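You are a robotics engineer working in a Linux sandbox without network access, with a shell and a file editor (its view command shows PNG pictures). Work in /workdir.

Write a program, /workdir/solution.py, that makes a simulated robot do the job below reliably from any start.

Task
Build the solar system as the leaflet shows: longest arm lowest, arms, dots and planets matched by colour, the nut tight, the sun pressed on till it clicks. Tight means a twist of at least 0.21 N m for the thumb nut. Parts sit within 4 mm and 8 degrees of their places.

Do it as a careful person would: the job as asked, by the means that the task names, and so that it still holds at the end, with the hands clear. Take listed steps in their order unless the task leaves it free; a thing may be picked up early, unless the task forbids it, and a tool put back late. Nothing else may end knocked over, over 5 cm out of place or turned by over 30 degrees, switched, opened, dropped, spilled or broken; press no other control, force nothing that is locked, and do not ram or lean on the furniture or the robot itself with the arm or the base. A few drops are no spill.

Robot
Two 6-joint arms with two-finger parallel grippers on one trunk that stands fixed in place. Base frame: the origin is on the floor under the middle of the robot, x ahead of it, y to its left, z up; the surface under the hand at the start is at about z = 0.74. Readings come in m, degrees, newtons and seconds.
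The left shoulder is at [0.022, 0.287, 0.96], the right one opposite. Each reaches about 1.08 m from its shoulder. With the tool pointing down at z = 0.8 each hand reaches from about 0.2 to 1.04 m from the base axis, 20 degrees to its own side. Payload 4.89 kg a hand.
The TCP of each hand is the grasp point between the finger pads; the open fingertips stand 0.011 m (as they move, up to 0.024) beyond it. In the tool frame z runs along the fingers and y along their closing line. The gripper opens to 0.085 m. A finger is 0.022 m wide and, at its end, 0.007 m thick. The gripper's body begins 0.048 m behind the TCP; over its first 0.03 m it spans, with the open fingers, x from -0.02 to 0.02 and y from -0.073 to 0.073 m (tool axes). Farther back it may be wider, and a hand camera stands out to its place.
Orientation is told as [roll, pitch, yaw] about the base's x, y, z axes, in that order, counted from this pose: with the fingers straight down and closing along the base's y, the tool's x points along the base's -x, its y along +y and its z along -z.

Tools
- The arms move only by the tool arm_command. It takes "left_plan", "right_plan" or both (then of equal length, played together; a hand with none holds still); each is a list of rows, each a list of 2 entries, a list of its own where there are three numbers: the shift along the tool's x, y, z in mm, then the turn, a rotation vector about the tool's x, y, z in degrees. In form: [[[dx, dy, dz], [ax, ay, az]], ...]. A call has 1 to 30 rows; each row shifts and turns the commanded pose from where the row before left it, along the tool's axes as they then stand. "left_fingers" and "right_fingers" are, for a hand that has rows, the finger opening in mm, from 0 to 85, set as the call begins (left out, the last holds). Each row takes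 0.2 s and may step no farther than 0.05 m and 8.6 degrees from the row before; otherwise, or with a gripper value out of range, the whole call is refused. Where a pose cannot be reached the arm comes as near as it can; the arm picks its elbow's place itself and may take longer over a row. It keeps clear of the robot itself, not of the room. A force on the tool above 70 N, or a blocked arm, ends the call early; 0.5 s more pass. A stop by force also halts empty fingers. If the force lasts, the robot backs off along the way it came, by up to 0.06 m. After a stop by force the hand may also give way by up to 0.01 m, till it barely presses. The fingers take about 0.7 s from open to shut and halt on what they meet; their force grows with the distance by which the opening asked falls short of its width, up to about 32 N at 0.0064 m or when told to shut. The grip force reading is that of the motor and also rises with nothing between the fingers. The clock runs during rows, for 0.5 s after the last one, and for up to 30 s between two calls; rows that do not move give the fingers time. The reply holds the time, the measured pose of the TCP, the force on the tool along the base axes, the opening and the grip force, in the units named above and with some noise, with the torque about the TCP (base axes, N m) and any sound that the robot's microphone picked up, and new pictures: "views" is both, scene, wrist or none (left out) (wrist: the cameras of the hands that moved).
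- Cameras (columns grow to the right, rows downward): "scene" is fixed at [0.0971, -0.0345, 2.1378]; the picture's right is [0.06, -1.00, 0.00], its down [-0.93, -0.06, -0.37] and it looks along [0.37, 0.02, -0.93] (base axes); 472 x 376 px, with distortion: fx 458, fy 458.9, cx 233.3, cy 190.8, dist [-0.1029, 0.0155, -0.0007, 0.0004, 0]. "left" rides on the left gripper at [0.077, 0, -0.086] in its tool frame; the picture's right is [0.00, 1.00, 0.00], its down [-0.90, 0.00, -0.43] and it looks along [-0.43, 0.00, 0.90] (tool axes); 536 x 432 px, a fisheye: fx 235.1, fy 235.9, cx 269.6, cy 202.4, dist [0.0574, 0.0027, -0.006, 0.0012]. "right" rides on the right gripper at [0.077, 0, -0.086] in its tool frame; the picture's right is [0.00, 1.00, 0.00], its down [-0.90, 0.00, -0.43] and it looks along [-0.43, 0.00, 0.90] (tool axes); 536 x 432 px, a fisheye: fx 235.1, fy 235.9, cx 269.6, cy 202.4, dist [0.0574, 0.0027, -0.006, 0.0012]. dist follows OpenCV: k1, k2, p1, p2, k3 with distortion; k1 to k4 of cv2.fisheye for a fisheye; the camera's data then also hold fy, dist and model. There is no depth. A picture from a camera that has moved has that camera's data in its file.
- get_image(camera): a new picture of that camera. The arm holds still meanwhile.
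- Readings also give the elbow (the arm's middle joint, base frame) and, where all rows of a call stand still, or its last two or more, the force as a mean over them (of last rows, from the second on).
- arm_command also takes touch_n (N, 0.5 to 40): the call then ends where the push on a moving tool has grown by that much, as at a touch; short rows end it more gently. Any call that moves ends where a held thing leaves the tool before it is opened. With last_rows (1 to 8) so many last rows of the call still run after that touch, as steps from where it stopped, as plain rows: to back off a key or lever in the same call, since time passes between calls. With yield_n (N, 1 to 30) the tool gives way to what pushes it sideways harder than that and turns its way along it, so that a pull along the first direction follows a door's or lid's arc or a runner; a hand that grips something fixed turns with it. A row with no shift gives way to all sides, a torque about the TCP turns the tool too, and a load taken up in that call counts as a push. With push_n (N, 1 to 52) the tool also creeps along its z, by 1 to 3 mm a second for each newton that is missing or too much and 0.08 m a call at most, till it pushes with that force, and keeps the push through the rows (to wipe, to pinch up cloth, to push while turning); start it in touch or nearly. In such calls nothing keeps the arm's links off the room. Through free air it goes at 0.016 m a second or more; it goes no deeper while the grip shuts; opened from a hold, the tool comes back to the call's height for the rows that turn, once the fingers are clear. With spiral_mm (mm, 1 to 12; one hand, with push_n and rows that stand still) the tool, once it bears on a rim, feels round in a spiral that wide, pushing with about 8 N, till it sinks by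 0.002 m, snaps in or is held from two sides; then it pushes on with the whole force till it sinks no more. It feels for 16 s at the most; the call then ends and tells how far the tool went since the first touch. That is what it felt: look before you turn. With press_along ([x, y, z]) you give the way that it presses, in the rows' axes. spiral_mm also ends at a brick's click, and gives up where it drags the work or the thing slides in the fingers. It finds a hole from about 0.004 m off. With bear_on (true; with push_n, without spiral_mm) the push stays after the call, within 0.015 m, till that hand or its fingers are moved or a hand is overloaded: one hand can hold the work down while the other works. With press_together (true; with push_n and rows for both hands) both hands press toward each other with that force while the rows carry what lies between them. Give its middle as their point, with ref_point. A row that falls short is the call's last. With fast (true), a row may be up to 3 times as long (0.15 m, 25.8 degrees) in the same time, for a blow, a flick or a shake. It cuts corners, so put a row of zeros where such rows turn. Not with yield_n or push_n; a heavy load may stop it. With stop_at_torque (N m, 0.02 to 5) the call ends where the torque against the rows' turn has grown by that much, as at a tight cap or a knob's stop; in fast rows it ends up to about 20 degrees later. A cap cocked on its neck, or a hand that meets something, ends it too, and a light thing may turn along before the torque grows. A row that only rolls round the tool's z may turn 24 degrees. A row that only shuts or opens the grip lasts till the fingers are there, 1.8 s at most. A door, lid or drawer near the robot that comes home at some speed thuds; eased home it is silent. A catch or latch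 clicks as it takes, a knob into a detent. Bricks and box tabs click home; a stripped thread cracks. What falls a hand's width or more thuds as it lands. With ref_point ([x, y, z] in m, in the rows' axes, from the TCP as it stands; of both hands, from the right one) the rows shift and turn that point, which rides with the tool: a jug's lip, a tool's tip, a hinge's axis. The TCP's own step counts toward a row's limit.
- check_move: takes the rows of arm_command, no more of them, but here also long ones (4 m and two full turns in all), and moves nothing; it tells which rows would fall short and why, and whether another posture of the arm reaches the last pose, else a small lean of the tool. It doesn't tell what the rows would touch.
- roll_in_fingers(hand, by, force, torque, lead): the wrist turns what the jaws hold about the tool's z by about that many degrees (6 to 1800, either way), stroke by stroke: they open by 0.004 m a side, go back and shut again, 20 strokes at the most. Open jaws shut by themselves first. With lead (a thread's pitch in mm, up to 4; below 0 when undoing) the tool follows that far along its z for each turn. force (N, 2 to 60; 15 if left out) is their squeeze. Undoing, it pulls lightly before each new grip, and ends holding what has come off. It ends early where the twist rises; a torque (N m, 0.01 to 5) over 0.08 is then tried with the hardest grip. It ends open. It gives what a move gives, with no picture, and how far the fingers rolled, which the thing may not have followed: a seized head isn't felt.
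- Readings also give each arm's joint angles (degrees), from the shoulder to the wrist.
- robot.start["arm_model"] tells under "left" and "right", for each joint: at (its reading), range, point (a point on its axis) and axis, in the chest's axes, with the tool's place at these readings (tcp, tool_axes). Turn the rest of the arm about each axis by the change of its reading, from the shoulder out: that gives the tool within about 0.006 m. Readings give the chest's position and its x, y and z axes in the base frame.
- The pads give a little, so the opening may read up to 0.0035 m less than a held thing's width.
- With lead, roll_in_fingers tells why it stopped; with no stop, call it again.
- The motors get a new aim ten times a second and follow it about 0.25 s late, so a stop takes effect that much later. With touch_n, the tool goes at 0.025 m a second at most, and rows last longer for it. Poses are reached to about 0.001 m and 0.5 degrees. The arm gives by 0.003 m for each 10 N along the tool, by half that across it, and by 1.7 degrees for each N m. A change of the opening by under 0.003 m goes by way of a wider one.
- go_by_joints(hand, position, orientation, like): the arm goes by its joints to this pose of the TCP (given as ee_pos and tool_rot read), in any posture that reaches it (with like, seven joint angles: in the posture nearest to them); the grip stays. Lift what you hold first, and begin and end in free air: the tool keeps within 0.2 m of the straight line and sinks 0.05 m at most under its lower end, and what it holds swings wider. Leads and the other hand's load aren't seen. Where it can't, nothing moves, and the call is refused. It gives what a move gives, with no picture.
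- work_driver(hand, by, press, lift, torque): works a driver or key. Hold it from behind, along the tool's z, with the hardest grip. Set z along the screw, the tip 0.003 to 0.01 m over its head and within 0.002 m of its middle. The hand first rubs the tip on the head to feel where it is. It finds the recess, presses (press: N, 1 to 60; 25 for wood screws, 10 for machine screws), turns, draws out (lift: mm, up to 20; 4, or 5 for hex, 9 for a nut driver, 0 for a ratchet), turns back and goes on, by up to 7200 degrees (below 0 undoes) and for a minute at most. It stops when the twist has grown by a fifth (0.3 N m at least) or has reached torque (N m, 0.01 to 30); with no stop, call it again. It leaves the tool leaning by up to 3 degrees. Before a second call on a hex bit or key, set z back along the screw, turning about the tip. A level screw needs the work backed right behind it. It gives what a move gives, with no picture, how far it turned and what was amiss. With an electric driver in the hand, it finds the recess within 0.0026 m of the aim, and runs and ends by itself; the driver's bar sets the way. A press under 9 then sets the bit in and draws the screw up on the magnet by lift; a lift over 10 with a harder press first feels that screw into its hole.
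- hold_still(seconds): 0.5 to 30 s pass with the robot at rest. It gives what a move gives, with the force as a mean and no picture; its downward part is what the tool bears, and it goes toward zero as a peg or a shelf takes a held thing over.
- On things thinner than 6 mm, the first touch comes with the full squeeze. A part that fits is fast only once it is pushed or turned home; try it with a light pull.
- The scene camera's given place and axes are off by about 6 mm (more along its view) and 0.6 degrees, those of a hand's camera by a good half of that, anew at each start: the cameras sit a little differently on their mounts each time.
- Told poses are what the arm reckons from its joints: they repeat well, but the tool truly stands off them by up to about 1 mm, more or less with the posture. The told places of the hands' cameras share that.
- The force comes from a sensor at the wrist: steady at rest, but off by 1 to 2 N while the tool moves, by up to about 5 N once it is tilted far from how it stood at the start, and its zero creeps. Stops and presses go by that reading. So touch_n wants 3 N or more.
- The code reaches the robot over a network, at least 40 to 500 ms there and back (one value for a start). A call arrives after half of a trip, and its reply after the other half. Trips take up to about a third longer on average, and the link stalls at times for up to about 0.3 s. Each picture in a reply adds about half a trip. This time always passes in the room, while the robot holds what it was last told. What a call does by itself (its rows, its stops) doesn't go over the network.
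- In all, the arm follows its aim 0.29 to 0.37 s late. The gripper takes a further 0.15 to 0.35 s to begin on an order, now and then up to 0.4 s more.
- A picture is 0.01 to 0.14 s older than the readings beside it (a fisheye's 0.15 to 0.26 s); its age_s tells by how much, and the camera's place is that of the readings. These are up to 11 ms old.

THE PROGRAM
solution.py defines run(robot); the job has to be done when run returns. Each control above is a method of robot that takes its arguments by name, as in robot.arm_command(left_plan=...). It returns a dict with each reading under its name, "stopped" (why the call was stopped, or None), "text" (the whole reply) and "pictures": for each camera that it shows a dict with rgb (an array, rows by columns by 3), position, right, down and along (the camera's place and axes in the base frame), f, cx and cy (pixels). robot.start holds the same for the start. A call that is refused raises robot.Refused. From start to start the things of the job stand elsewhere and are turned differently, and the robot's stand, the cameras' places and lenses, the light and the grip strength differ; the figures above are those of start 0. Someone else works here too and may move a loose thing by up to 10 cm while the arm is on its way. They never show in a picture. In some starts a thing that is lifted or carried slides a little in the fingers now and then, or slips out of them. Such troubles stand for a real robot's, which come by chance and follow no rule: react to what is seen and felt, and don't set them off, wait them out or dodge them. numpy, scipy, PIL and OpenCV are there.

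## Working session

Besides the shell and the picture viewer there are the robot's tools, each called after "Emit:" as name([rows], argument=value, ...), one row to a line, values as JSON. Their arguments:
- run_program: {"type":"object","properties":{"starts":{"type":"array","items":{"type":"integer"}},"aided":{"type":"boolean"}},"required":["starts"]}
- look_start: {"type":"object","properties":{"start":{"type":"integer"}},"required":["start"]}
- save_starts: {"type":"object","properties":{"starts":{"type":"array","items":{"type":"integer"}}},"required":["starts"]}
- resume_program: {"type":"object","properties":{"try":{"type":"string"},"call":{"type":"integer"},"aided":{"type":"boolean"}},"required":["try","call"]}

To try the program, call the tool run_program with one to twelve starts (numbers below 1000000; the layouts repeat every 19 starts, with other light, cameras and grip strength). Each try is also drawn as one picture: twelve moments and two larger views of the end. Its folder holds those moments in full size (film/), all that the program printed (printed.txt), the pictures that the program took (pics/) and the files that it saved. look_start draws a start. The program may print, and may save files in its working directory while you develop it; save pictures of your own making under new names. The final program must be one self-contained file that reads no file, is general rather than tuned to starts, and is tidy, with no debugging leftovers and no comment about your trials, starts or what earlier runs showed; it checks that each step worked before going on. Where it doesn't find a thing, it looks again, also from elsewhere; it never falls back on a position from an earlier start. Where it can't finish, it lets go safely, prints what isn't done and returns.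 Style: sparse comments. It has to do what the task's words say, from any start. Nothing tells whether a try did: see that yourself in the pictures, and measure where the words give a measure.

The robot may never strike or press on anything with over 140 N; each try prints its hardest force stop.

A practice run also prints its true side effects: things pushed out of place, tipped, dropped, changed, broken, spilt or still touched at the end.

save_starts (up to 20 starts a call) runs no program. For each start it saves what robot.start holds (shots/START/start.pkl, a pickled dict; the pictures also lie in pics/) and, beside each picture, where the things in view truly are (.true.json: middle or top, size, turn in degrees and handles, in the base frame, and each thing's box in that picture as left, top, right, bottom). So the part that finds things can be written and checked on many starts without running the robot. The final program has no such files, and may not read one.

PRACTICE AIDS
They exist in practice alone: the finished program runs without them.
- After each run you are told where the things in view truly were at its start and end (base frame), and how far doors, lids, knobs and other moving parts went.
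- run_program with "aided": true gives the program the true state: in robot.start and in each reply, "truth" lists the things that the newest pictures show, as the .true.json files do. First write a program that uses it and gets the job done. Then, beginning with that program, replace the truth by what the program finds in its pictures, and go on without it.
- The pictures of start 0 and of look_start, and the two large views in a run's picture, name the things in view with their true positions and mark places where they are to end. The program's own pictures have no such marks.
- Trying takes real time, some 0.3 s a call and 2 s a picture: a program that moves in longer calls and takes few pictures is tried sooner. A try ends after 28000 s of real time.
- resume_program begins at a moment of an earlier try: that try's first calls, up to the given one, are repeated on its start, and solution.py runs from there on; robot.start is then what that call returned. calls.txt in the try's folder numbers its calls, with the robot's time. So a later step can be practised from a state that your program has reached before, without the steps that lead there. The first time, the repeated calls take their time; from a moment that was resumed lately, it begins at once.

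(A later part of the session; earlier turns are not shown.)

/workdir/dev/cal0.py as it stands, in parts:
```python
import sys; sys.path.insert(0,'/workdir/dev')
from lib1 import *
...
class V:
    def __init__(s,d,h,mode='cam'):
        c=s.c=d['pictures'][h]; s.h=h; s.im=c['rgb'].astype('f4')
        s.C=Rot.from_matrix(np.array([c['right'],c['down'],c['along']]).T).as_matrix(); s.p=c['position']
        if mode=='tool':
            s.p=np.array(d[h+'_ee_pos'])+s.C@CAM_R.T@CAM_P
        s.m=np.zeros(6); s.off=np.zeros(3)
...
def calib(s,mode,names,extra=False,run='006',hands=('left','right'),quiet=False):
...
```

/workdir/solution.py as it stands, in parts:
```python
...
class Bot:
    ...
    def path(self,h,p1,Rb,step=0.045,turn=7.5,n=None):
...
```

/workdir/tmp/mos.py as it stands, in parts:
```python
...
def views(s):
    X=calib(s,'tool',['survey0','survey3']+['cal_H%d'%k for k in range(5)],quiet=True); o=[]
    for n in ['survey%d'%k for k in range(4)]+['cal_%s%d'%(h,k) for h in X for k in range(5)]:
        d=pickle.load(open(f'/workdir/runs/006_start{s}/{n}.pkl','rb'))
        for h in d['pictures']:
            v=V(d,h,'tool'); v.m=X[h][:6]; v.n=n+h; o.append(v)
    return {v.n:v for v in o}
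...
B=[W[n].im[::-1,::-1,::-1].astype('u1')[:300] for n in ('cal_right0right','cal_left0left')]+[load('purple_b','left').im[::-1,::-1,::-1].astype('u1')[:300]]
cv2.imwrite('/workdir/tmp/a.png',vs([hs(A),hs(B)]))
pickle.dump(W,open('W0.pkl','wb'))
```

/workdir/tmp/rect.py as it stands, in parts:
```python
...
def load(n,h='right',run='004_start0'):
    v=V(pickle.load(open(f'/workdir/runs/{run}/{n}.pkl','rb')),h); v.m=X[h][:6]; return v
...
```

```bash
mkdir -p /workdir/src; cd /workdir
cat > src/a_parts.py <<'E'
"""Builds the solar system model: arms, thumb nut, planets, Saturn's ring and the sun.

The parts are found by fitting their outlines to the pictures of the hand cameras. Grips and paths are
chosen against a model of the grippers and of everything seen. Poses are 4 x 4 matrices, in metres.
"""
import functools
import itertools
import math

import cv2
import numpy as np
from scipy.optimize import least_squares, linear_sum_assignment
from scipy.spatial.transform import Rotation

MM = 0.001
TABLE = 0.74
X, Y, Z = np.eye(3)

BASE_TOP, POST_TOP, DOT_CIRCLE = 22 * MM, 157 * MM, 65 * MM
HUB_WIDTH, HUB_HEIGHT, PIN_LENGTH = 30 * MM, 12 * MM, 9 * MM
NUT_HEIGHT = 20 * MM

# Colour: distance from hub to pin, height of the pin's tip (mm). Longest first.
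ARMS = {'purple': (172, 132), 'teal': (154, 120), 'yellow': (136, 108), 'orange': (118, 96),
        'red': (100, 84), 'blue': (84, 71), 'white': (68, 59), 'grey': (52, 46)}
# Name: colour, diameter, height when it stands on the flat round its hole (mm). In the leaflet's order.
BALLS = {'mars': ('red', 21.6, 20.4), 'earth': ('blue', 25.8, 24.3), 'venus': ('white', 24.8, 23.4),
         'mercury': ('grey', 18.6, 17.5), 'neptune': ('purple', 31.4, 29.6), 'uranus': ('teal', 32.4, 30.6),
         'saturn': ('yellow', 38.4, 36.2), 'jupiter': ('banded', 44.0, 41.6), 'sun': ('yellow', 54.0, 51.0)}
# Colour: hue, its tolerance (degrees), least saturation.
HUES = {'purple': (255, 16, 0.3), 'teal': (176, 18, 0.3), 'yellow': (47, 10, 0.42), 'orange': (26, 10, 0.45),
        'red': (3, 12, 0.4), 'blue': (216, 14, 0.42), 'banded': (30, 14, 0.2), 'wood': (37, 12, 0.18)}


class Trouble(Exception):
    """A step did not work and may be tried again."""


# ---------------------------------------------------------------- geometry

def unit(v):
    return v / (np.linalg.norm(v, axis=-1, keepdims=True) + 1e-12)


def heading(degrees):
    return np.array([math.cos(math.radians(degrees)), math.sin(math.radians(degrees)), 0.0])


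def bearing(v):
    return math.degrees(math.atan2(v[1], v[0]))


def angle(a, b):
    return math.degrees(math.acos(max(-1.0, min(1.0, unit(a) @ unit(b)))))


def cross(a, b):
    return np.array([a[1] * b[2] - a[2] * b[1], a[2] * b[0] - a[0] * b[2], a[0] * b[1] - a[1] * b[0]])


def turn(axis, degrees):
    return cv2.Rodrigues(unit(axis) * math.radians(degrees))[0]


def swing(a, b):
    """The shortest rotation that takes direction a to b."""
    axis = cross(a, b)
    return turn(axis if axis @ axis > 1e-12 else cross(a, X + 2 * Y), angle(a, b))


def rotvec(rotation):
    return Rotation.from_matrix(rotation).as_rotvec(degrees=True)


def frame(position, rotation=np.eye(3)):
    pose = np.eye(4)
    pose[:3, :3], pose[:3, 3] = rotation, position
    return pose


def inverse(pose):
    return frame(-pose[:3, :3].T @ pose[:3, 3], pose[:3, :3].T)


def carry(pose, points):
    return points @ pose[:3, :3].T + pose[:3, 3]


def shifted(pose, shift):
    return frame(pose[:3, 3] + shift, pose[:3, :3])


def nudged(pose, change):
    """The pose shifted by change[:3] (mm) and turned about its origin by change[3:] (degrees)."""
    return frame(pose[:3, 3] + change[:3] * MM, turn(change[3:], np.linalg.norm(change[3:])) @ pose[:3, :3])


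def apart(a, b):
    """Distance and angle between two poses."""
    cosine = (np.sum(a[:3, :3] * b[:3, :3]) - 1) / 2
    return np.linalg.norm(a[:3, 3] - b[:3, 3]), math.degrees(math.acos(max(-1.0, min(1.0, cosine))))


def pointing(yaw, pitch=0.0):
    """Tool axes with the fingers down; a positive pitch leans the hand towards yaw and lifts its camera."""
    return turn(Z, yaw) @ turn(Y, pitch + 180)


def ramp(value, low, high):
    return np.clip((value - low) / (high - low), 0, 1)


# ---------------------------------------------------------------- shapes (given in mm)

def circle(radius, z, x=0.0, y=0.0, count=48):
    a = np.arange(count) * 2 * np.pi / count
    return np.c_[x + radius * np.cos(a), y + radius * np.sin(a), np.full(count, z)]


def drum(radius, bottom, top, x=0.0):
    return np.vstack([circle(radius, bottom, x), circle(radius, top, x)])


def grid(xs, ys, zs):
    return np.array(list(itertools.product(xs, ys, zs)), float)


def span(low, high, step):
    return np.linspace(low, high, math.ceil(abs(high - low) / step) + 1)


def beads(points, radius):
    return np.c_[points, np.full(len(points), radius)]


def carry_beads(pose, balls):
    return np.c_[carry(pose, balls[:, :3]), balls[:, 3]]


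class Thing:
    """A thing on the table.

    Its bodies (convex point sets, and a sphere if it has a radius) make its outline, rims are edges on its
    upper faces, with the material on their left, and its bulk is a set of spheres that fills it.
    """

    def __init__(self, name, kind, colour, bodies, rims, bulk, radius=0.0, foot=0.0):
        self.name, self.kind, self.colour = name, kind, colour
        self.bodies = [b * MM for b in bodies]
        self.rims = [r * MM for r in rims]
        self.bulk = np.vstack(bulk) * MM
        self.radius, self.foot = radius * MM, foot * MM
        self.pose = None
        self.seat = None
        self.axis_known = kind != 'ball'
        self.mounted = False

    @property
    def position(self):
        return self.pose[:3, 3]

    @property
    def axis(self):
        return self.pose[:3, 2]

    def beads(self, pose=None):
        return carry_beads(self.pose if pose is None else pose, self.bulk)

    def lowest(self, pose):
        """Height of its lowest point in this pose."""
        heights = [carry(pose, body)[:, 2].min() for body in self.bodies]
        if self.radius:
            flat = math.degrees(math.acos(self.foot / self.radius))
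            lean = max(0.0, flat - angle(pose[:3, 2], Z))
            heights.append(pose[2, 3] - self.radius * math.cos(math.radians(lean)))
        return min(heights)


def make_arm(colour):
    reach, tip = ARMS[colour]
    seat = tip - PIN_LENGTH / MM
    bodies = [drum(15, 0, 12), grid((13, reach + 5), (-4.5, 4.5), (0, 6)), drum(4.5, 5, seat - 1, reach),
              drum(6.2, seat - 2, seat, reach), np.vstack([drum(2.6, seat, tip - 4, reach), circle(1, tip, reach)])]
    bulk = [beads(circle(9, 6, count=12), 6), beads(grid(span(17, reach, 4), [0], [3]), 4.5),
            beads(grid([reach], [0], span(7, seat, 4)), 4.5), [[reach, 0, seat - 1, 6.2], [reach, 0, tip - 3, 3]]]
    arm = Thing(colour + ' arm', 'arm', colour, bodies, [circle(15, 12)], bulk)
    arm.seat = np.array([reach, 0, seat]) * MM
    return arm


def make_ball(name):
    colour, diameter, height = BALLS[name]
    radius = diameter / 2
    bodies, bulk = [], [[[0, 0, 0, radius]]]
    if name == 'saturn':
        bodies.append(drum(22.5, -4, -2))
        bulk.append(beads(circle(20.5, -3, count=24), 2))
    return Thing(name, 'ball', colour, bodies, [], bulk, radius, height - radius)


def make_things():
    disc = [circle(r, 11, count=int(r * 0.7)) for r in span(10, 73, 9)]
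    post = [beads(grid([0], [0], span(26, 118, 5)), 8.5), beads(grid([0], [0], span(124, 154, 3)), 4.5)]
    dots = [circle(10.3, 22, *heading(45 * k)[:2] * DOT_CIRCLE / MM) for k in range(8)]
    pegs = grid((-87, -29, 29, 87), (-29, 29), [0])
    sheet = turn(Y, 30).T
    things = [
        Thing('base', 'base', 'any', [], dots, [beads(np.vstack(disc), 11)] + post),
        Thing('leaflet', 'leaflet', 'white', [grid((0, 2), (-210, 210), (2, 299)) @ sheet], [],
              [beads(grid([8], span(-204, 204, 14), span(6, 294, 14)) @ sheet, 10)]),
        Thing('board', 'board', 'wood', [grid((-110, 110), (-54, 54), (0, 10))], [],
              [beads(grid(span(-106, 106, 7), span(-50, 50, 7), [5]), 5.5), beads(pegs + 13 * Z, 5.5),
               beads(pegs + 22 * Z, 3)]),
        *map(make_arm, ARMS),
        Thing('ring', 'ring', 'wood', [], [circle(29, 2), circle(19.8, 2)[::-1]],
              [beads(circle(27, 0), 2), beads(circle(22, 0, count=36), 2)], foot=2),
        Thing('stand', 'stand', 'wood', [grid((-30, 30), (-33, 33), (0, 4))], [],
              [beads(grid(span(-27, 27, 6), span(-30, 30, 6), [1]), 4),
               beads(grid((-12, 12), span(-27, 27, 4), [11]), 4)]),
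        *map(make_ball, reversed(BALLS)),
        Thing('nut', 'nut', 'yellow', [drum(15, 0, 10), drum(13, -10, 0)], [circle(15, 10), circle(4.5, 10)[::-1]],
              [beads(circle(10, 5, count=12), 5), beads(circle(8, -5, count=10), 5)], foot=10)]
    return {thing.name: thing for thing in things}


def fingertip(width):
    """How far the fingertips stand beyond the TCP at this opening."""
    return math.sqrt(0.0575 ** 2 - (width / 2 - 0.0057) ** 2) - 0.033


@functools.lru_cache(maxsize=None)
def gripper_boxes(width_mm):
    """Gripper and camera as boxes in the tool frame: their low corners and their high corners."""
    half, tip = width_mm / 2, fingertip(width_mm * MM) / MM
    finger = [(-11, half, tip - 38, 11, half + 7, tip), (-11, half + 7, tip - 42, 11, half + 13, tip - 5),
              (-14, half - 1, tip - 60, 14, half + 22, tip - 38), (-14, half + 20, tip - 62, 14, 50 + half / 2, tip - 42),
              (-19, half / 2, -84, 19, 73, tip - 60)]
    boxes = finger + [(x0, -y1, z0, x1, -y0, z1) for x0, y0, z0, x1, y1, z1 in finger]
    boxes += [(-20, -42, -104, 20, 42, -48), (-38, -38, -170, 38, 38, -102), (-57, -21, -121, -31, 21, -83),
              (36, -8, -126, 68, 8, -103), (62, -15, -116, 97, 15, -85)]
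    boxes = np.array(boxes) * MM
    return boxes[:, :3], boxes[:, 3:]


def gap(a, b):
    """Least distance between two sets of spheres."""
    if not len(a) or not len(b):
        return 1.0
    squares = (a[:, :3] ** 2).sum(1)[:, None] + (b[:, :3] ** 2).sum(1) - 2 * a[:, :3] @ b[:, :3].T
    return (np.sqrt(np.maximum(squares, 0)) - a[:, 3:] - b[:, 3]).min()
E
cat > src/b_vision.py <<'E'
# ---------------------------------------------------------------- pictures

CAMERA = frame((0.077, 0, -0.086), turn(Y, -25.5) @ turn(Z, 90))


class Camera:
    """What is learnt about a hand's camera: its place on the tool and its colour cast."""

    def __init__(self):
        self.mount = CAMERA
        self.casts = []


class View:
    """A picture of a hand camera, with the table's colour scaled to (1, 1, 1)."""

    def __init__(self, camera, picture, position, width):
        self.camera, self.width = camera, width
        self.focus, self.centre = np.array([picture['f'], picture['fy']]), np.array([picture['cx'], picture['cy']])
        self.distortion = np.r_[np.asarray(picture['dist'])[::-1], 1]
        axes = Rotation.from_matrix(np.c_[picture['right'], picture['down'], picture['along']]).as_matrix()
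        self.tool = frame(position, axes @ CAMERA[:3, :3].T)
        self.rgb = np.ascontiguousarray(picture['rgb'], np.uint8)
        self.clear = self._clear_pixels()
        self.gain = (1 / self._table_colour()).astype(np.float32)

    @property
    def eye(self):
        return carry(self.tool, self.camera.mount[:3, 3])

    def project(self, points):
        pose = self.tool @ self.camera.mount
        local = (points - pose[:3, 3]) @ pose[:3, :3]
        off_axis = np.hypot(local[..., 0], local[..., 1]) + 1e-12
        theta = np.minimum(np.arctan2(off_axis, local[..., 2]), 1.6)
        scale = theta * np.polyval(self.distortion, theta ** 2) / off_axis
        return local[..., :2] * scale[..., None] * self.focus + self.centre

    def lookup(self, image, pixels):
        columns = np.clip(pixels[..., 0] + 0.5, 0, image.shape[1] - 1).astype(np.int32)
        rows = np.clip(pixels[..., 1] + 0.5, 0, image.shape[0] - 1).astype(np.int32)
        return np.take(image.reshape(-1, *image.shape[2:]), rows * image.shape[1] + columns, axis=0)

    def shows(self, points):
        return self.lookup(self.clear, self.project(points)) > 0

    def _clear_pixels(self):
        """Pixels inside the lens's circle that the gripper does not cover."""
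        clear = np.zeros(self.rgb.shape[:2], np.uint8)
        cv2.circle(clear, tuple(self.centre.astype(int)), int(self.focus[0] * 1.1), 1, -1)
        for low, high in list(zip(*gripper_boxes(round(self.width / MM))))[:11]:
            corners = self.project(carry(self.tool, grid(*np.linspace(low, high, 3).T)))
            cv2.fillConvexPoly(clear, cv2.convexHull(np.round(corners).astype(np.int32)), 0)
        return cv2.erode(clear, np.ones((5, 5), np.uint8), borderValue=0)

    def _table_colour(self):
        spots = grid(span(0.5, 0.86, 0.012), span(-0.54, 0.54, 0.012), [TABLE])
        steep = self.eye[2] - TABLE > 0.6 * np.linalg.norm(spots[:, :2] - self.eye[:2], axis=1)
        colours = self.lookup(self.rgb, self.project(spots[self.shows(spots) & steep])) + 1.0
        casts = self.camera.casts
        if len(casts) < 4 and len(colours) > 500:
            casts.append(np.median(colours / colours.mean(1, keepdims=True), axis=0))
        cast = np.mean(casts, axis=0) if casts else np.ones(3)
        colours /= cast
        plain = colours[np.ptp(colours, axis=1) < 0.12 * colours.max(1)]
        return cast * (np.clip(np.median(plain), 60, 200) if len(plain) > 40 else 120)


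@functools.lru_cache(maxsize=24)
def colours_of(view):
    return cv2.GaussianBlur(view.rgb * view.gain, (0, 0), 0.6)


def likeness(colours, name):
    """How well colours match a named colour, from 0 to 1."""
    colours = np.ascontiguousarray(colours, np.float32)
    if name == 'any':
        return np.ones(colours.shape[:-1], np.float32)
    hsv = cv2.cvtColor(colours.reshape(1, -1, 3), cv2.COLOR_RGB2HSV).reshape(colours.shape)
    hue, saturation, value = hsv[..., 0], hsv[..., 1], hsv[..., 2]
    if name == 'white':
        return ramp(saturation, 0.32, 0.22) * ramp(value, 0.6, 1.1)
    if name == 'grey':
        return ramp(saturation, 0.26, 0.16) * ramp(value, 0.2, 0.4)
    middle, tolerance, least = HUES[name]
    off = np.abs((hue - middle + 180) % 360 - 180)
    return ramp(off, tolerance + 6, tolerance - 2) * ramp(saturation, least * 0.6, least) * ramp(value, 0.1, 0.2)


# ---------------------------------------------------------------- fitting outlines

def contours(thing, pose, eye):
    """The closed outline of each body as seen from the eye."""
    found = []
    for body in thing.bodies:
        points = carry(pose, body)
        local = (points - eye) @ swing(Z, unit(points - eye).mean(0))
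        flat = (local[:, :2] / np.maximum(local[:, 2:], 0.01)).astype(np.float32)
        found.append(points[cv2.convexHull(flat, clockwise=True, returnPoints=False)[:, 0]])
    if thing.radius:
        towards = eye - pose[:3, 3]
        depth = thing.radius * min(0.9, thing.radius / np.linalg.norm(towards))
        rim = circle(math.sqrt(thing.radius ** 2 - depth ** 2), depth, count=64)
        found.append(carry(frame(pose[:3, 3], swing(Z, towards)), rim))
    return found


def hidden(points, eye, blockers):
    """Which points lie behind one of the spheres."""
    rays, offsets = points - eye, blockers[:, :3] - eye
    lengths, ranges = np.linalg.norm(rays, axis=1), np.linalg.norm(offsets, axis=1)
    rays = rays / lengths[:, None]
    middle = unit(rays.mean(0))
    cone = np.arccos(np.clip((rays @ middle).min(), -1, 1)) + blockers[:, 3] / ranges * 1.2
    near = (offsets @ middle > ranges * np.cos(np.minimum(cone, 3))) & (ranges < lengths.max())
    along = rays @ offsets[near].T
    return ((ranges[near] ** 2 - along ** 2 < blockers[near, 3] ** 2) & (along < lengths[:, None] - 4 * MM)).any(1)


def edge_points(thing, pose, view, blockers):
    """Points on the visible edges of a thing, their outward normals in the picture and the share that shows."""
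    eye = view.eye
    outlines = contours(thing, pose, eye)
    rims = [carry(pose, rim) for rim in thing.rims]
    rims = [rim for rim in rims if unit(eye - rim[0]) @ pose[:3, 2] > 0.2]
    cover = np.zeros_like(view.clear)
    points, normals, outer = [], [], []
    for index, loop in enumerate(outlines + rims):
        loop = np.vstack([loop, loop[:1]])
        length = np.r_[0, np.cumsum(np.linalg.norm(np.diff(view.project(loop), axis=0), axis=1))]
        count = int(np.clip(length[-1] / 2.5, 8, 120))
        at = (np.arange(count) + 0.5) * length[-1] / count + np.array([[0], [-0.6], [0.6]])
        spots = np.stack([np.interp(at % length[-1], length, column) for column in loop.T], -1)
        pixels = view.project(spots)
        points.append(spots[0])
        normals.append(unit(pixels[2] - pixels[1]) @ [[0, 1], [-1, 0]])
        outer.append(np.full(count, index < len(outlines)))
        if index < len(outlines):
            cv2.fillPoly(cover, [np.round(pixels[0] * 8).astype(np.int32)], 1, shift=3)
    if not points:
        return np.zeros((0, 3)), np.zeros((0, 2))
    points, normals, outer = np.vstack(points), np.vstack(normals), np.concatenate(outer)
    pixels = view.project(points)
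    keep = (view.lookup(view.clear, pixels) > 0) & ~(outer & (view.lookup(cover, pixels + 2 * normals) > 0))
    if thing.radius and thing.axis_known:
        keep &= (points - pose[:3, 3]) @ pose[:3, 2] > -thing.foot
    if keep.any() and len(blockers):
        keep[keep] = ~hidden(points[keep], eye, blockers)
    return points[keep], normals[keep]


def pixel_motion(view, points, pose, freedom):
    """Where the points lie in the picture, and how they move for each row of freedom."""
    arms = points - pose[:3, 3]
    moves = freedom[:, None, :3] * MM + np.cross(np.radians(freedom[:, None, 3:]), arms)
    pixels = view.project(points)
    return pixels, (view.project(points + 0.01 * moves) - pixels) * 100


def contrast(a, b):
    return np.abs(a - b) @ np.ones(3, np.float32) / ((a + b) @ np.ones(3, np.float32) + 0.6)


def find_edges(view, pixels, normals, colour, reach):
    """For each point, how far along its normal the best edge lies (pixels) and how good it is."""
    steps = np.arange(-reach - 2.5, reach + 2.6, 0.5)
    along = normals[:, ::-1] * [1, -1]
    lines = pixels[:, None] + normals[:, None] * steps[:, None]
    profile = sum(cv2.remap(colours_of(view), (lines + side * along[:, None]).astype(np.float32), None,
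                            cv2.INTER_LINEAR) for side in (-1, 0, 1)) / 3
    slope = np.linalg.norm(profile[:, 6:-2] - profile[:, 2:-6], axis=2)
    before, here, after = slope[:, :-2], slope[:, 1:-1], slope[:, 2:]
    strength = contrast(profile[:, 7:-3], profile[:, 3:-7])
    quality = strength / (strength + 0.03) * likeness(profile[:, :-10], colour) * ((here >= before) & (here > after))
    rows, best = np.arange(len(pixels)), (quality * np.exp(-0.5 * (steps[5:-5] / reach) ** 2)).argmax(1)
    before, here, after = before[rows, best], here[rows, best], after[rows, best]
    fraction = np.clip(0.5 * (after - before) / (2 * here - before - after + 1e-9), -0.5, 0.5)
    return steps[5:-5][best] + 0.5 * fraction, quality[rows, best]


def search(thing, pose, views, freedom, blockers):
    """The pose, within about twice the freedom, whose outline best follows colour changes."""
    seen = []
    for view in views:
        points, normals = edge_points(thing, pose, view, blockers)
        if len(points) >= 6:
            every = slice(None, None, max(1, len(points) * len(views) // 160))
            image = colours_of(view)
            seen.append((view, image, normals[every], *pixel_motion(view, points[every], pose, freedom)))
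    random = np.random.default_rng(0)
    best = np.zeros((1, len(freedom)))
    for spread, count in ((1.0, 900), (0.35, 400), (0.12, 200)):
        tries = np.vstack([best, best[random.integers(len(best), size=count)]
                           + spread * random.standard_normal((count, len(freedom)))])
        score = np.zeros(len(tries))
        for view, image, normals, pixels, motion in seen:
            moved = pixels + np.tensordot(tries, motion, 1)
            inside, outside = view.lookup(image, moved - 2 * normals), view.lookup(image, moved + 2 * normals)
            strength = contrast(inside, outside)
            score += (strength / (strength + 0.08) * likeness(inside, thing.colour)).sum(1)
        best = tries[np.argsort(-score * np.exp(-0.01 * (tries ** 2).sum(1)))[:8]]
    return nudged(pose, best[0] @ freedom)


def fit(thing, pose, views, freedom, blockers=(), rough=False):
    """Fits a thing's edges to the pictures. Returns the pose and the share of the edges that are found there.

    Each row of freedom is a likely change of the pose, as for nudged.
    """
    if rough:
        pose = search(thing, pose, views, freedom, blockers)
    total, share = np.zeros(len(freedom) + 1), 0.0
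    for reach in (4, 2.5, 1.5):
        slopes, offsets, qualities = [], [], []
        for view in views:
            points, normals = edge_points(thing, pose, view, blockers)
            if len(points) >= 6:
                pixels, motion = pixel_motion(view, points, pose, freedom)
                offset, quality = find_edges(view, pixels, normals, thing.colour, reach)
                # The last column lets blur make the whole outline look a little fatter or thinner.
                slopes.append(np.c_[(motion * normals).sum(2).T, np.full(len(points), 0.15)])
                offsets.append(offset)
                qualities.append(quality)
        if not slopes:
            return pose, 0.0
        slopes, offsets, qualities = np.vstack(slopes), np.concatenate(offsets), np.concatenate(qualities)
        total[-1], misses = 0, offsets
        for scale in np.geomspace(reach, 0.2 * reach, 6):
            weighted = slopes.T * qualities ** 2 / (1 + (misses / scale) ** 2) ** 2 * 4
            step = np.linalg.solve(weighted @ slopes + np.eye(len(total)), weighted @ offsets - total)
            misses = offsets - slopes @ step
        total += step
        pose = nudged(pose, step[:-1] @ freedom)
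        share = np.mean(ramp(qualities, 0.15, 0.4) * ramp(np.abs(misses), 1.3, 0.7))
    return pose, share


def loose(shift, rise, lean=0.0, spin=0.0):
    """Freedom to move sideways and up (mm), and to lean and to spin (degrees)."""
    rows = np.diag([shift, shift, rise, lean, lean, spin]).astype(float)
    return rows[rows.any(1)]
E
cat > dev/build.py <<'E'
import glob,sys
parts=[open(f).read().rstrip()+'\n' for f in sorted(glob.glob('/workdir/src/[a-y]_*.py'))]
src='\n\n'.join(parts)
open('/workdir/dev/sol.py','w').write(src)
if 'final' in sys.argv:
    open('/workdir/solution.py','w').write('\n'.join(l for l in src.split('\n') if not l.rstrip().endswith('#DBG')))
elif 'dev' in sys.argv:
    open('/workdir/solution.py','w').write(src+'\n\n'+open('/workdir/src/z_debug.py').read()+''.join('\n\n'+open(a).read() for a in sys.argv[2:]))
E
python3 dev/build.py
cat > dev/vt.py <<'E'
import sys,pickle,time; sys.path.insert(0,'/workdir/dev')
from sol import *
np.set_printoptions(suppress=True,precision=2,linewidth=170)
def draw(v,items,sc=3,size=110,at=None):
    c=v.project(items[0][1][:3,3] if at is None else at); x0,y0=(c-size/2).astype(int)
    im=cv2.warpAffine(v.rgb[...,::-1],np.array([[sc,0,-x0*sc],[0,sc,-y0*sc]],float),(int(size*sc),)*2,flags=cv2.INTER_CUBIC)
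    for t,pose in items:
        P,n=edge_points(t,pose,v,())
        for u in v.project(P): cv2.circle(im,tuple(np.round((u-[x0,y0])*sc).astype(int)),0,(0,255,0),1)
    return im[::-1,::-1].copy()
def sheet(ims,cols,f='/workdir/tmp/a.png'):
    ims=list(ims)
    while len(ims)%cols: ims.append(ims[0]*0)
    cv2.imwrite(f,np.vstack([np.hstack(ims[i:i+cols]) for i in range(0,len(ims),cols)]))
def truepose(t):
    n=t['name']; c=np.array(t['centre']); R=turn(Z,t['yaw'])
    if 'planet arm' in n:
        k=n.split()[0]; c=c-R[:,0]*(t['size'][0]/2-0.015); c[2]=t['foot_top_z'][0]; return k+' arm',frame(c,R)
    if 'base' in n: c[2]=TABLE; return 'base',frame(c,R)
    n=n.split()[-1]
    if n in BALLS: c[2]-=(BALLS[n][1]-BALLS[n][2])/2000*math.cos(math.radians(t['tilt']))
    return n,frame(c,R)
E
cat > tmp/t1.py <<'E'
import sys; sys.path.insert(0,'/workdir/dev')
import cal0
from vt import *
T=make_things(); ims=[]; stats={}
for s in (0,3,7,13):
    Xc=cal0.calib(s,'tool',(['survey0','survey3','cal_H0'] if s!=7 else [])+['cal_H%d'%k for k in range(1,5)],quiet=True)
    cams={h:Camera() for h in Xc}; V=[]
    for h in cams: cams[h].mount=frame(CAMERA[:3,3]+Xc[h][:3]*MM,CAMERA[:3,:3]@Rotation.from_rotvec(Xc[h][3:6],degrees=True).as_matrix())
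    for n in ['survey%d'%k for k in range(4)]+['cal_%s%d'%(h,k) for h in Xc for k in range(5)]:
        d=pickle.load(open(f'/workdir/runs/006_start{s}/{n}.pkl','rb'))
        V+=[View(cams[h],p,d[h+'_ee_pos'],d[h+'_width']) for h,p in d['pictures'].items()]
    o=[]
    for t in d['truth']:
        n,P=truepose(t); th=T[n]; t0=time.time()
        vs=sorted([v for v in V if v.shows(P[:3,3])],key=lambda v:np.linalg.norm(v.eye-P[:3,3]))[:8]
        Q,sh=fit(th,P,vs,loose(3,3,0,3 if th.kind=='arm' else 0))
        o.append('%s %s %.2f'%(n[:6],((Q-P)[:3,3]*1000).round(1),sh))
        if s==0: ims.append(draw(vs[0],[(th,Q)],2,130,at=np.array(t['centre'])))
        for v in vs:
            pts={'arm':grid(span(20,45,3),[0],[6])*MM,'ball':grid((-.5,0,.5),(-.5,0,.5),[0])*th.radius,'ring':circle(24.5,2,count=9)*MM,'base':circle(40,22,count=9)*MM}[th.kind]
            stats.setdefault(n,[]).append(v.lookup(colours_of(v),v.project(carry(Q,pts))))
    print(s,'; '.join(o),time.time()-t0)
for n,c in stats.items():
    h=cv2.cvtColor(np.vstack(c)[None].astype('f4'),cv2.COLOR_RGB2HSV)[0]; h[:,0]=(h[:,0]+30)%360-30
    print(n,*np.percentile(h,[8,50,92],axis=0).T)
ims.append(cv2.resize(V[0].rgb[...,::-1]//2+V[0].clear[...,None]*100,(260,260)))
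sheet(ims,6)
E
python3 tmp/t1.py
```

```text
0 base [-0.   0.5  0.1] 0.95; purple [-1.   0.4 -0.7] 0.86; neptun [-0.4  0.   1. ] 0.87; teal a [-0.4  0.2  0.4] 0.72; uranus [-0.2  0.4  0.6] 0.82; yellow [-0.7  0.5  0.2] 0.68; saturn [-0.2  0.9  0.6] 0.67; ring [-0.3  0.4  1.7] 0.83; orange [ 0.5 -0.4 -0.7] 0.85; jupite [ 0.4  0.3 -0.2] 0.87; red ar [0.2 1.3 0.5] 0.82; mars [-0.2  0.3 -0.6] 0.89; blue a [-0.7 -0.3  1.7] 0.70; earth [-0.3  0.4  1.4] 0.78; white  [-0.9  1.1  1.7] 0.66; venus [-0.5  0.4  2.8] 0.74 0.016659259796142578
3 base [-0.  -0.8  0.5] 0.97; purple [-0.4 -0.9  0.3] 0.93; neptun [ 0.6 -0.6  1. ] 0.86; teal a [ 0.9 -0.5  0.5] 0.89; uranus [ 0.  -1.4 -0.1] 0.80; yellow [ 0.5 -0.2  0.7] 0.86; saturn [-0.5 -0.3  2. ] 0.77; ring [-0.1 -0.  -0.3] 0.88; orange [ 0.5 -0.8  0.7] 0.88; jupite [ 0.4  0.1 -0.7] 0.77; red ar [ 0.2 -0.9  0.9] 0.90; mars [-0.1  0.4  0.7] 0.78; blue a [-0.2 -0.5 -1.7] 0.79; earth [-1.2 -0.4  0.3] 0.84; white  [ 0.2 -0.8  0.8] 0.73; venus [ 0.7 -0.4  0.3] 0.66 0.015442132949829102
7 base [-0.   0.5 -0.1] 0.75; purple [-1.8 -2.8  0.8] 0.60; neptun [-1.6  0.4  3.7] 0.59; teal a [ 1.5 -1.9 -0.6] 0.67; uranus [-0.4  1.4  3.6] 0.44; yellow [1.4 1.8 3.5] 0.47; saturn [-0.9  0.1  3.4] 0.70; ring [-1.4 -1.  -3.9] 0.51; orange [-1.4  2.   1.5] 0.49; jupite [-0.5  0.9  4.8] 0.79; red ar [-1.   0.7  0.5] 0.50; mars [-1.6  0.   3.2] 0.58; blue a [ 0.4 -3.3 -0.2] 0.61; earth [-1.7  1.2 -3.4] 0.49; white  [-1.7 -1.3  2. ] 0.53; venus [-1.5 -0.4  2.1] 0.63 0.01268911361694336
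13 base [-0.4  0.2 -1.7] 0.96; purple [ 0.3 -0.1 -1.3] 0.88; neptun [-1.8  0.7 -0.6] 0.84; teal a [-0.5 -0.7 -0.9] 0.87; uranus [-0.3 -0.  -0.6] 0.89; yellow [-1.4 -0.4 -0.3] 0.87; saturn [ 0.2 -0.1 -1.3] 0.61; ring [-1.4  1.  -0.7] 0.68; orange [-1.   0.6 -1. ] 0.86; jupite [ 0.1 -0.5 -1.2] 0.85; red ar [-0.9  1.  -2. ] 0.91; mars [-1.5  1.2 -0.8] 0.84; blue a [-1.7  0.5 -1. ] 0.79; earth [-0.7 -0.  -1.4] 0.75; white  [-0.9  0.5  0. ] 0.70; venus [-1.2  0.8  0.4] 0.84 0.0186159610748291
base [231.32 235.99 241.9 ] [0.15 0.22 0.3 ] [0.54 0.68 0.87]
purple arm [250.48 252.71 253.56] [0.44 0.51 0.54] [0.95 1.33 1.49]
neptune [252.26 253.85 256.99] [0.42 0.49 0.54] [0.88 1.32 1.61]
teal arm [175.94 177.6  179.83] [0.41 0.53 0.59] [1.12 1.34 1.53]
uranus [174.   176.54 179.32] [0.46 0.54 0.59] [0.84 1.2  1.55]
yellow arm [42.24 43.66 47.24] [0.26 0.55 0.62] [0.77 1.54 1.77]
saturn [41.68 43.27 46.75] [0.52 0.62 0.67] [1.13 1.59 1.83]
ring [23.86 39.62 50.07] [0.15 0.27 0.49] [1.04 1.62 1.77]
orange arm [26.03 28.12 31.44] [0.47 0.64 0.69] [1.29 1.63 1.79]
jupiter [28.75 30.34 34.25] [0.41 0.51 0.61] [1.28 1.66 1.82]
red arm [4.5  5.68 6.56] [0.44 0.69 0.72] [1.07 1.42 1.55]
mars [4.7  5.81 7.4 ] [0.58 0.69 0.75] [0.88 1.3  1.6 ]
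blue arm [217.12 220.04 223.57] [0.33 0.56 0.68] [1.26 1.49 1.64]
earth [191.46 213.88 218.8 ] [0.39 0.56 0.68] [0.62 1.08 1.47]
white arm [ 29.69  44.89 109.5 ] [0.01 0.02 0.07] [1.52 1.79 1.93]
venus [37.64 43.78 59.62] [0.02 0.1  0.14] [1.04 1.57 1.83]
```

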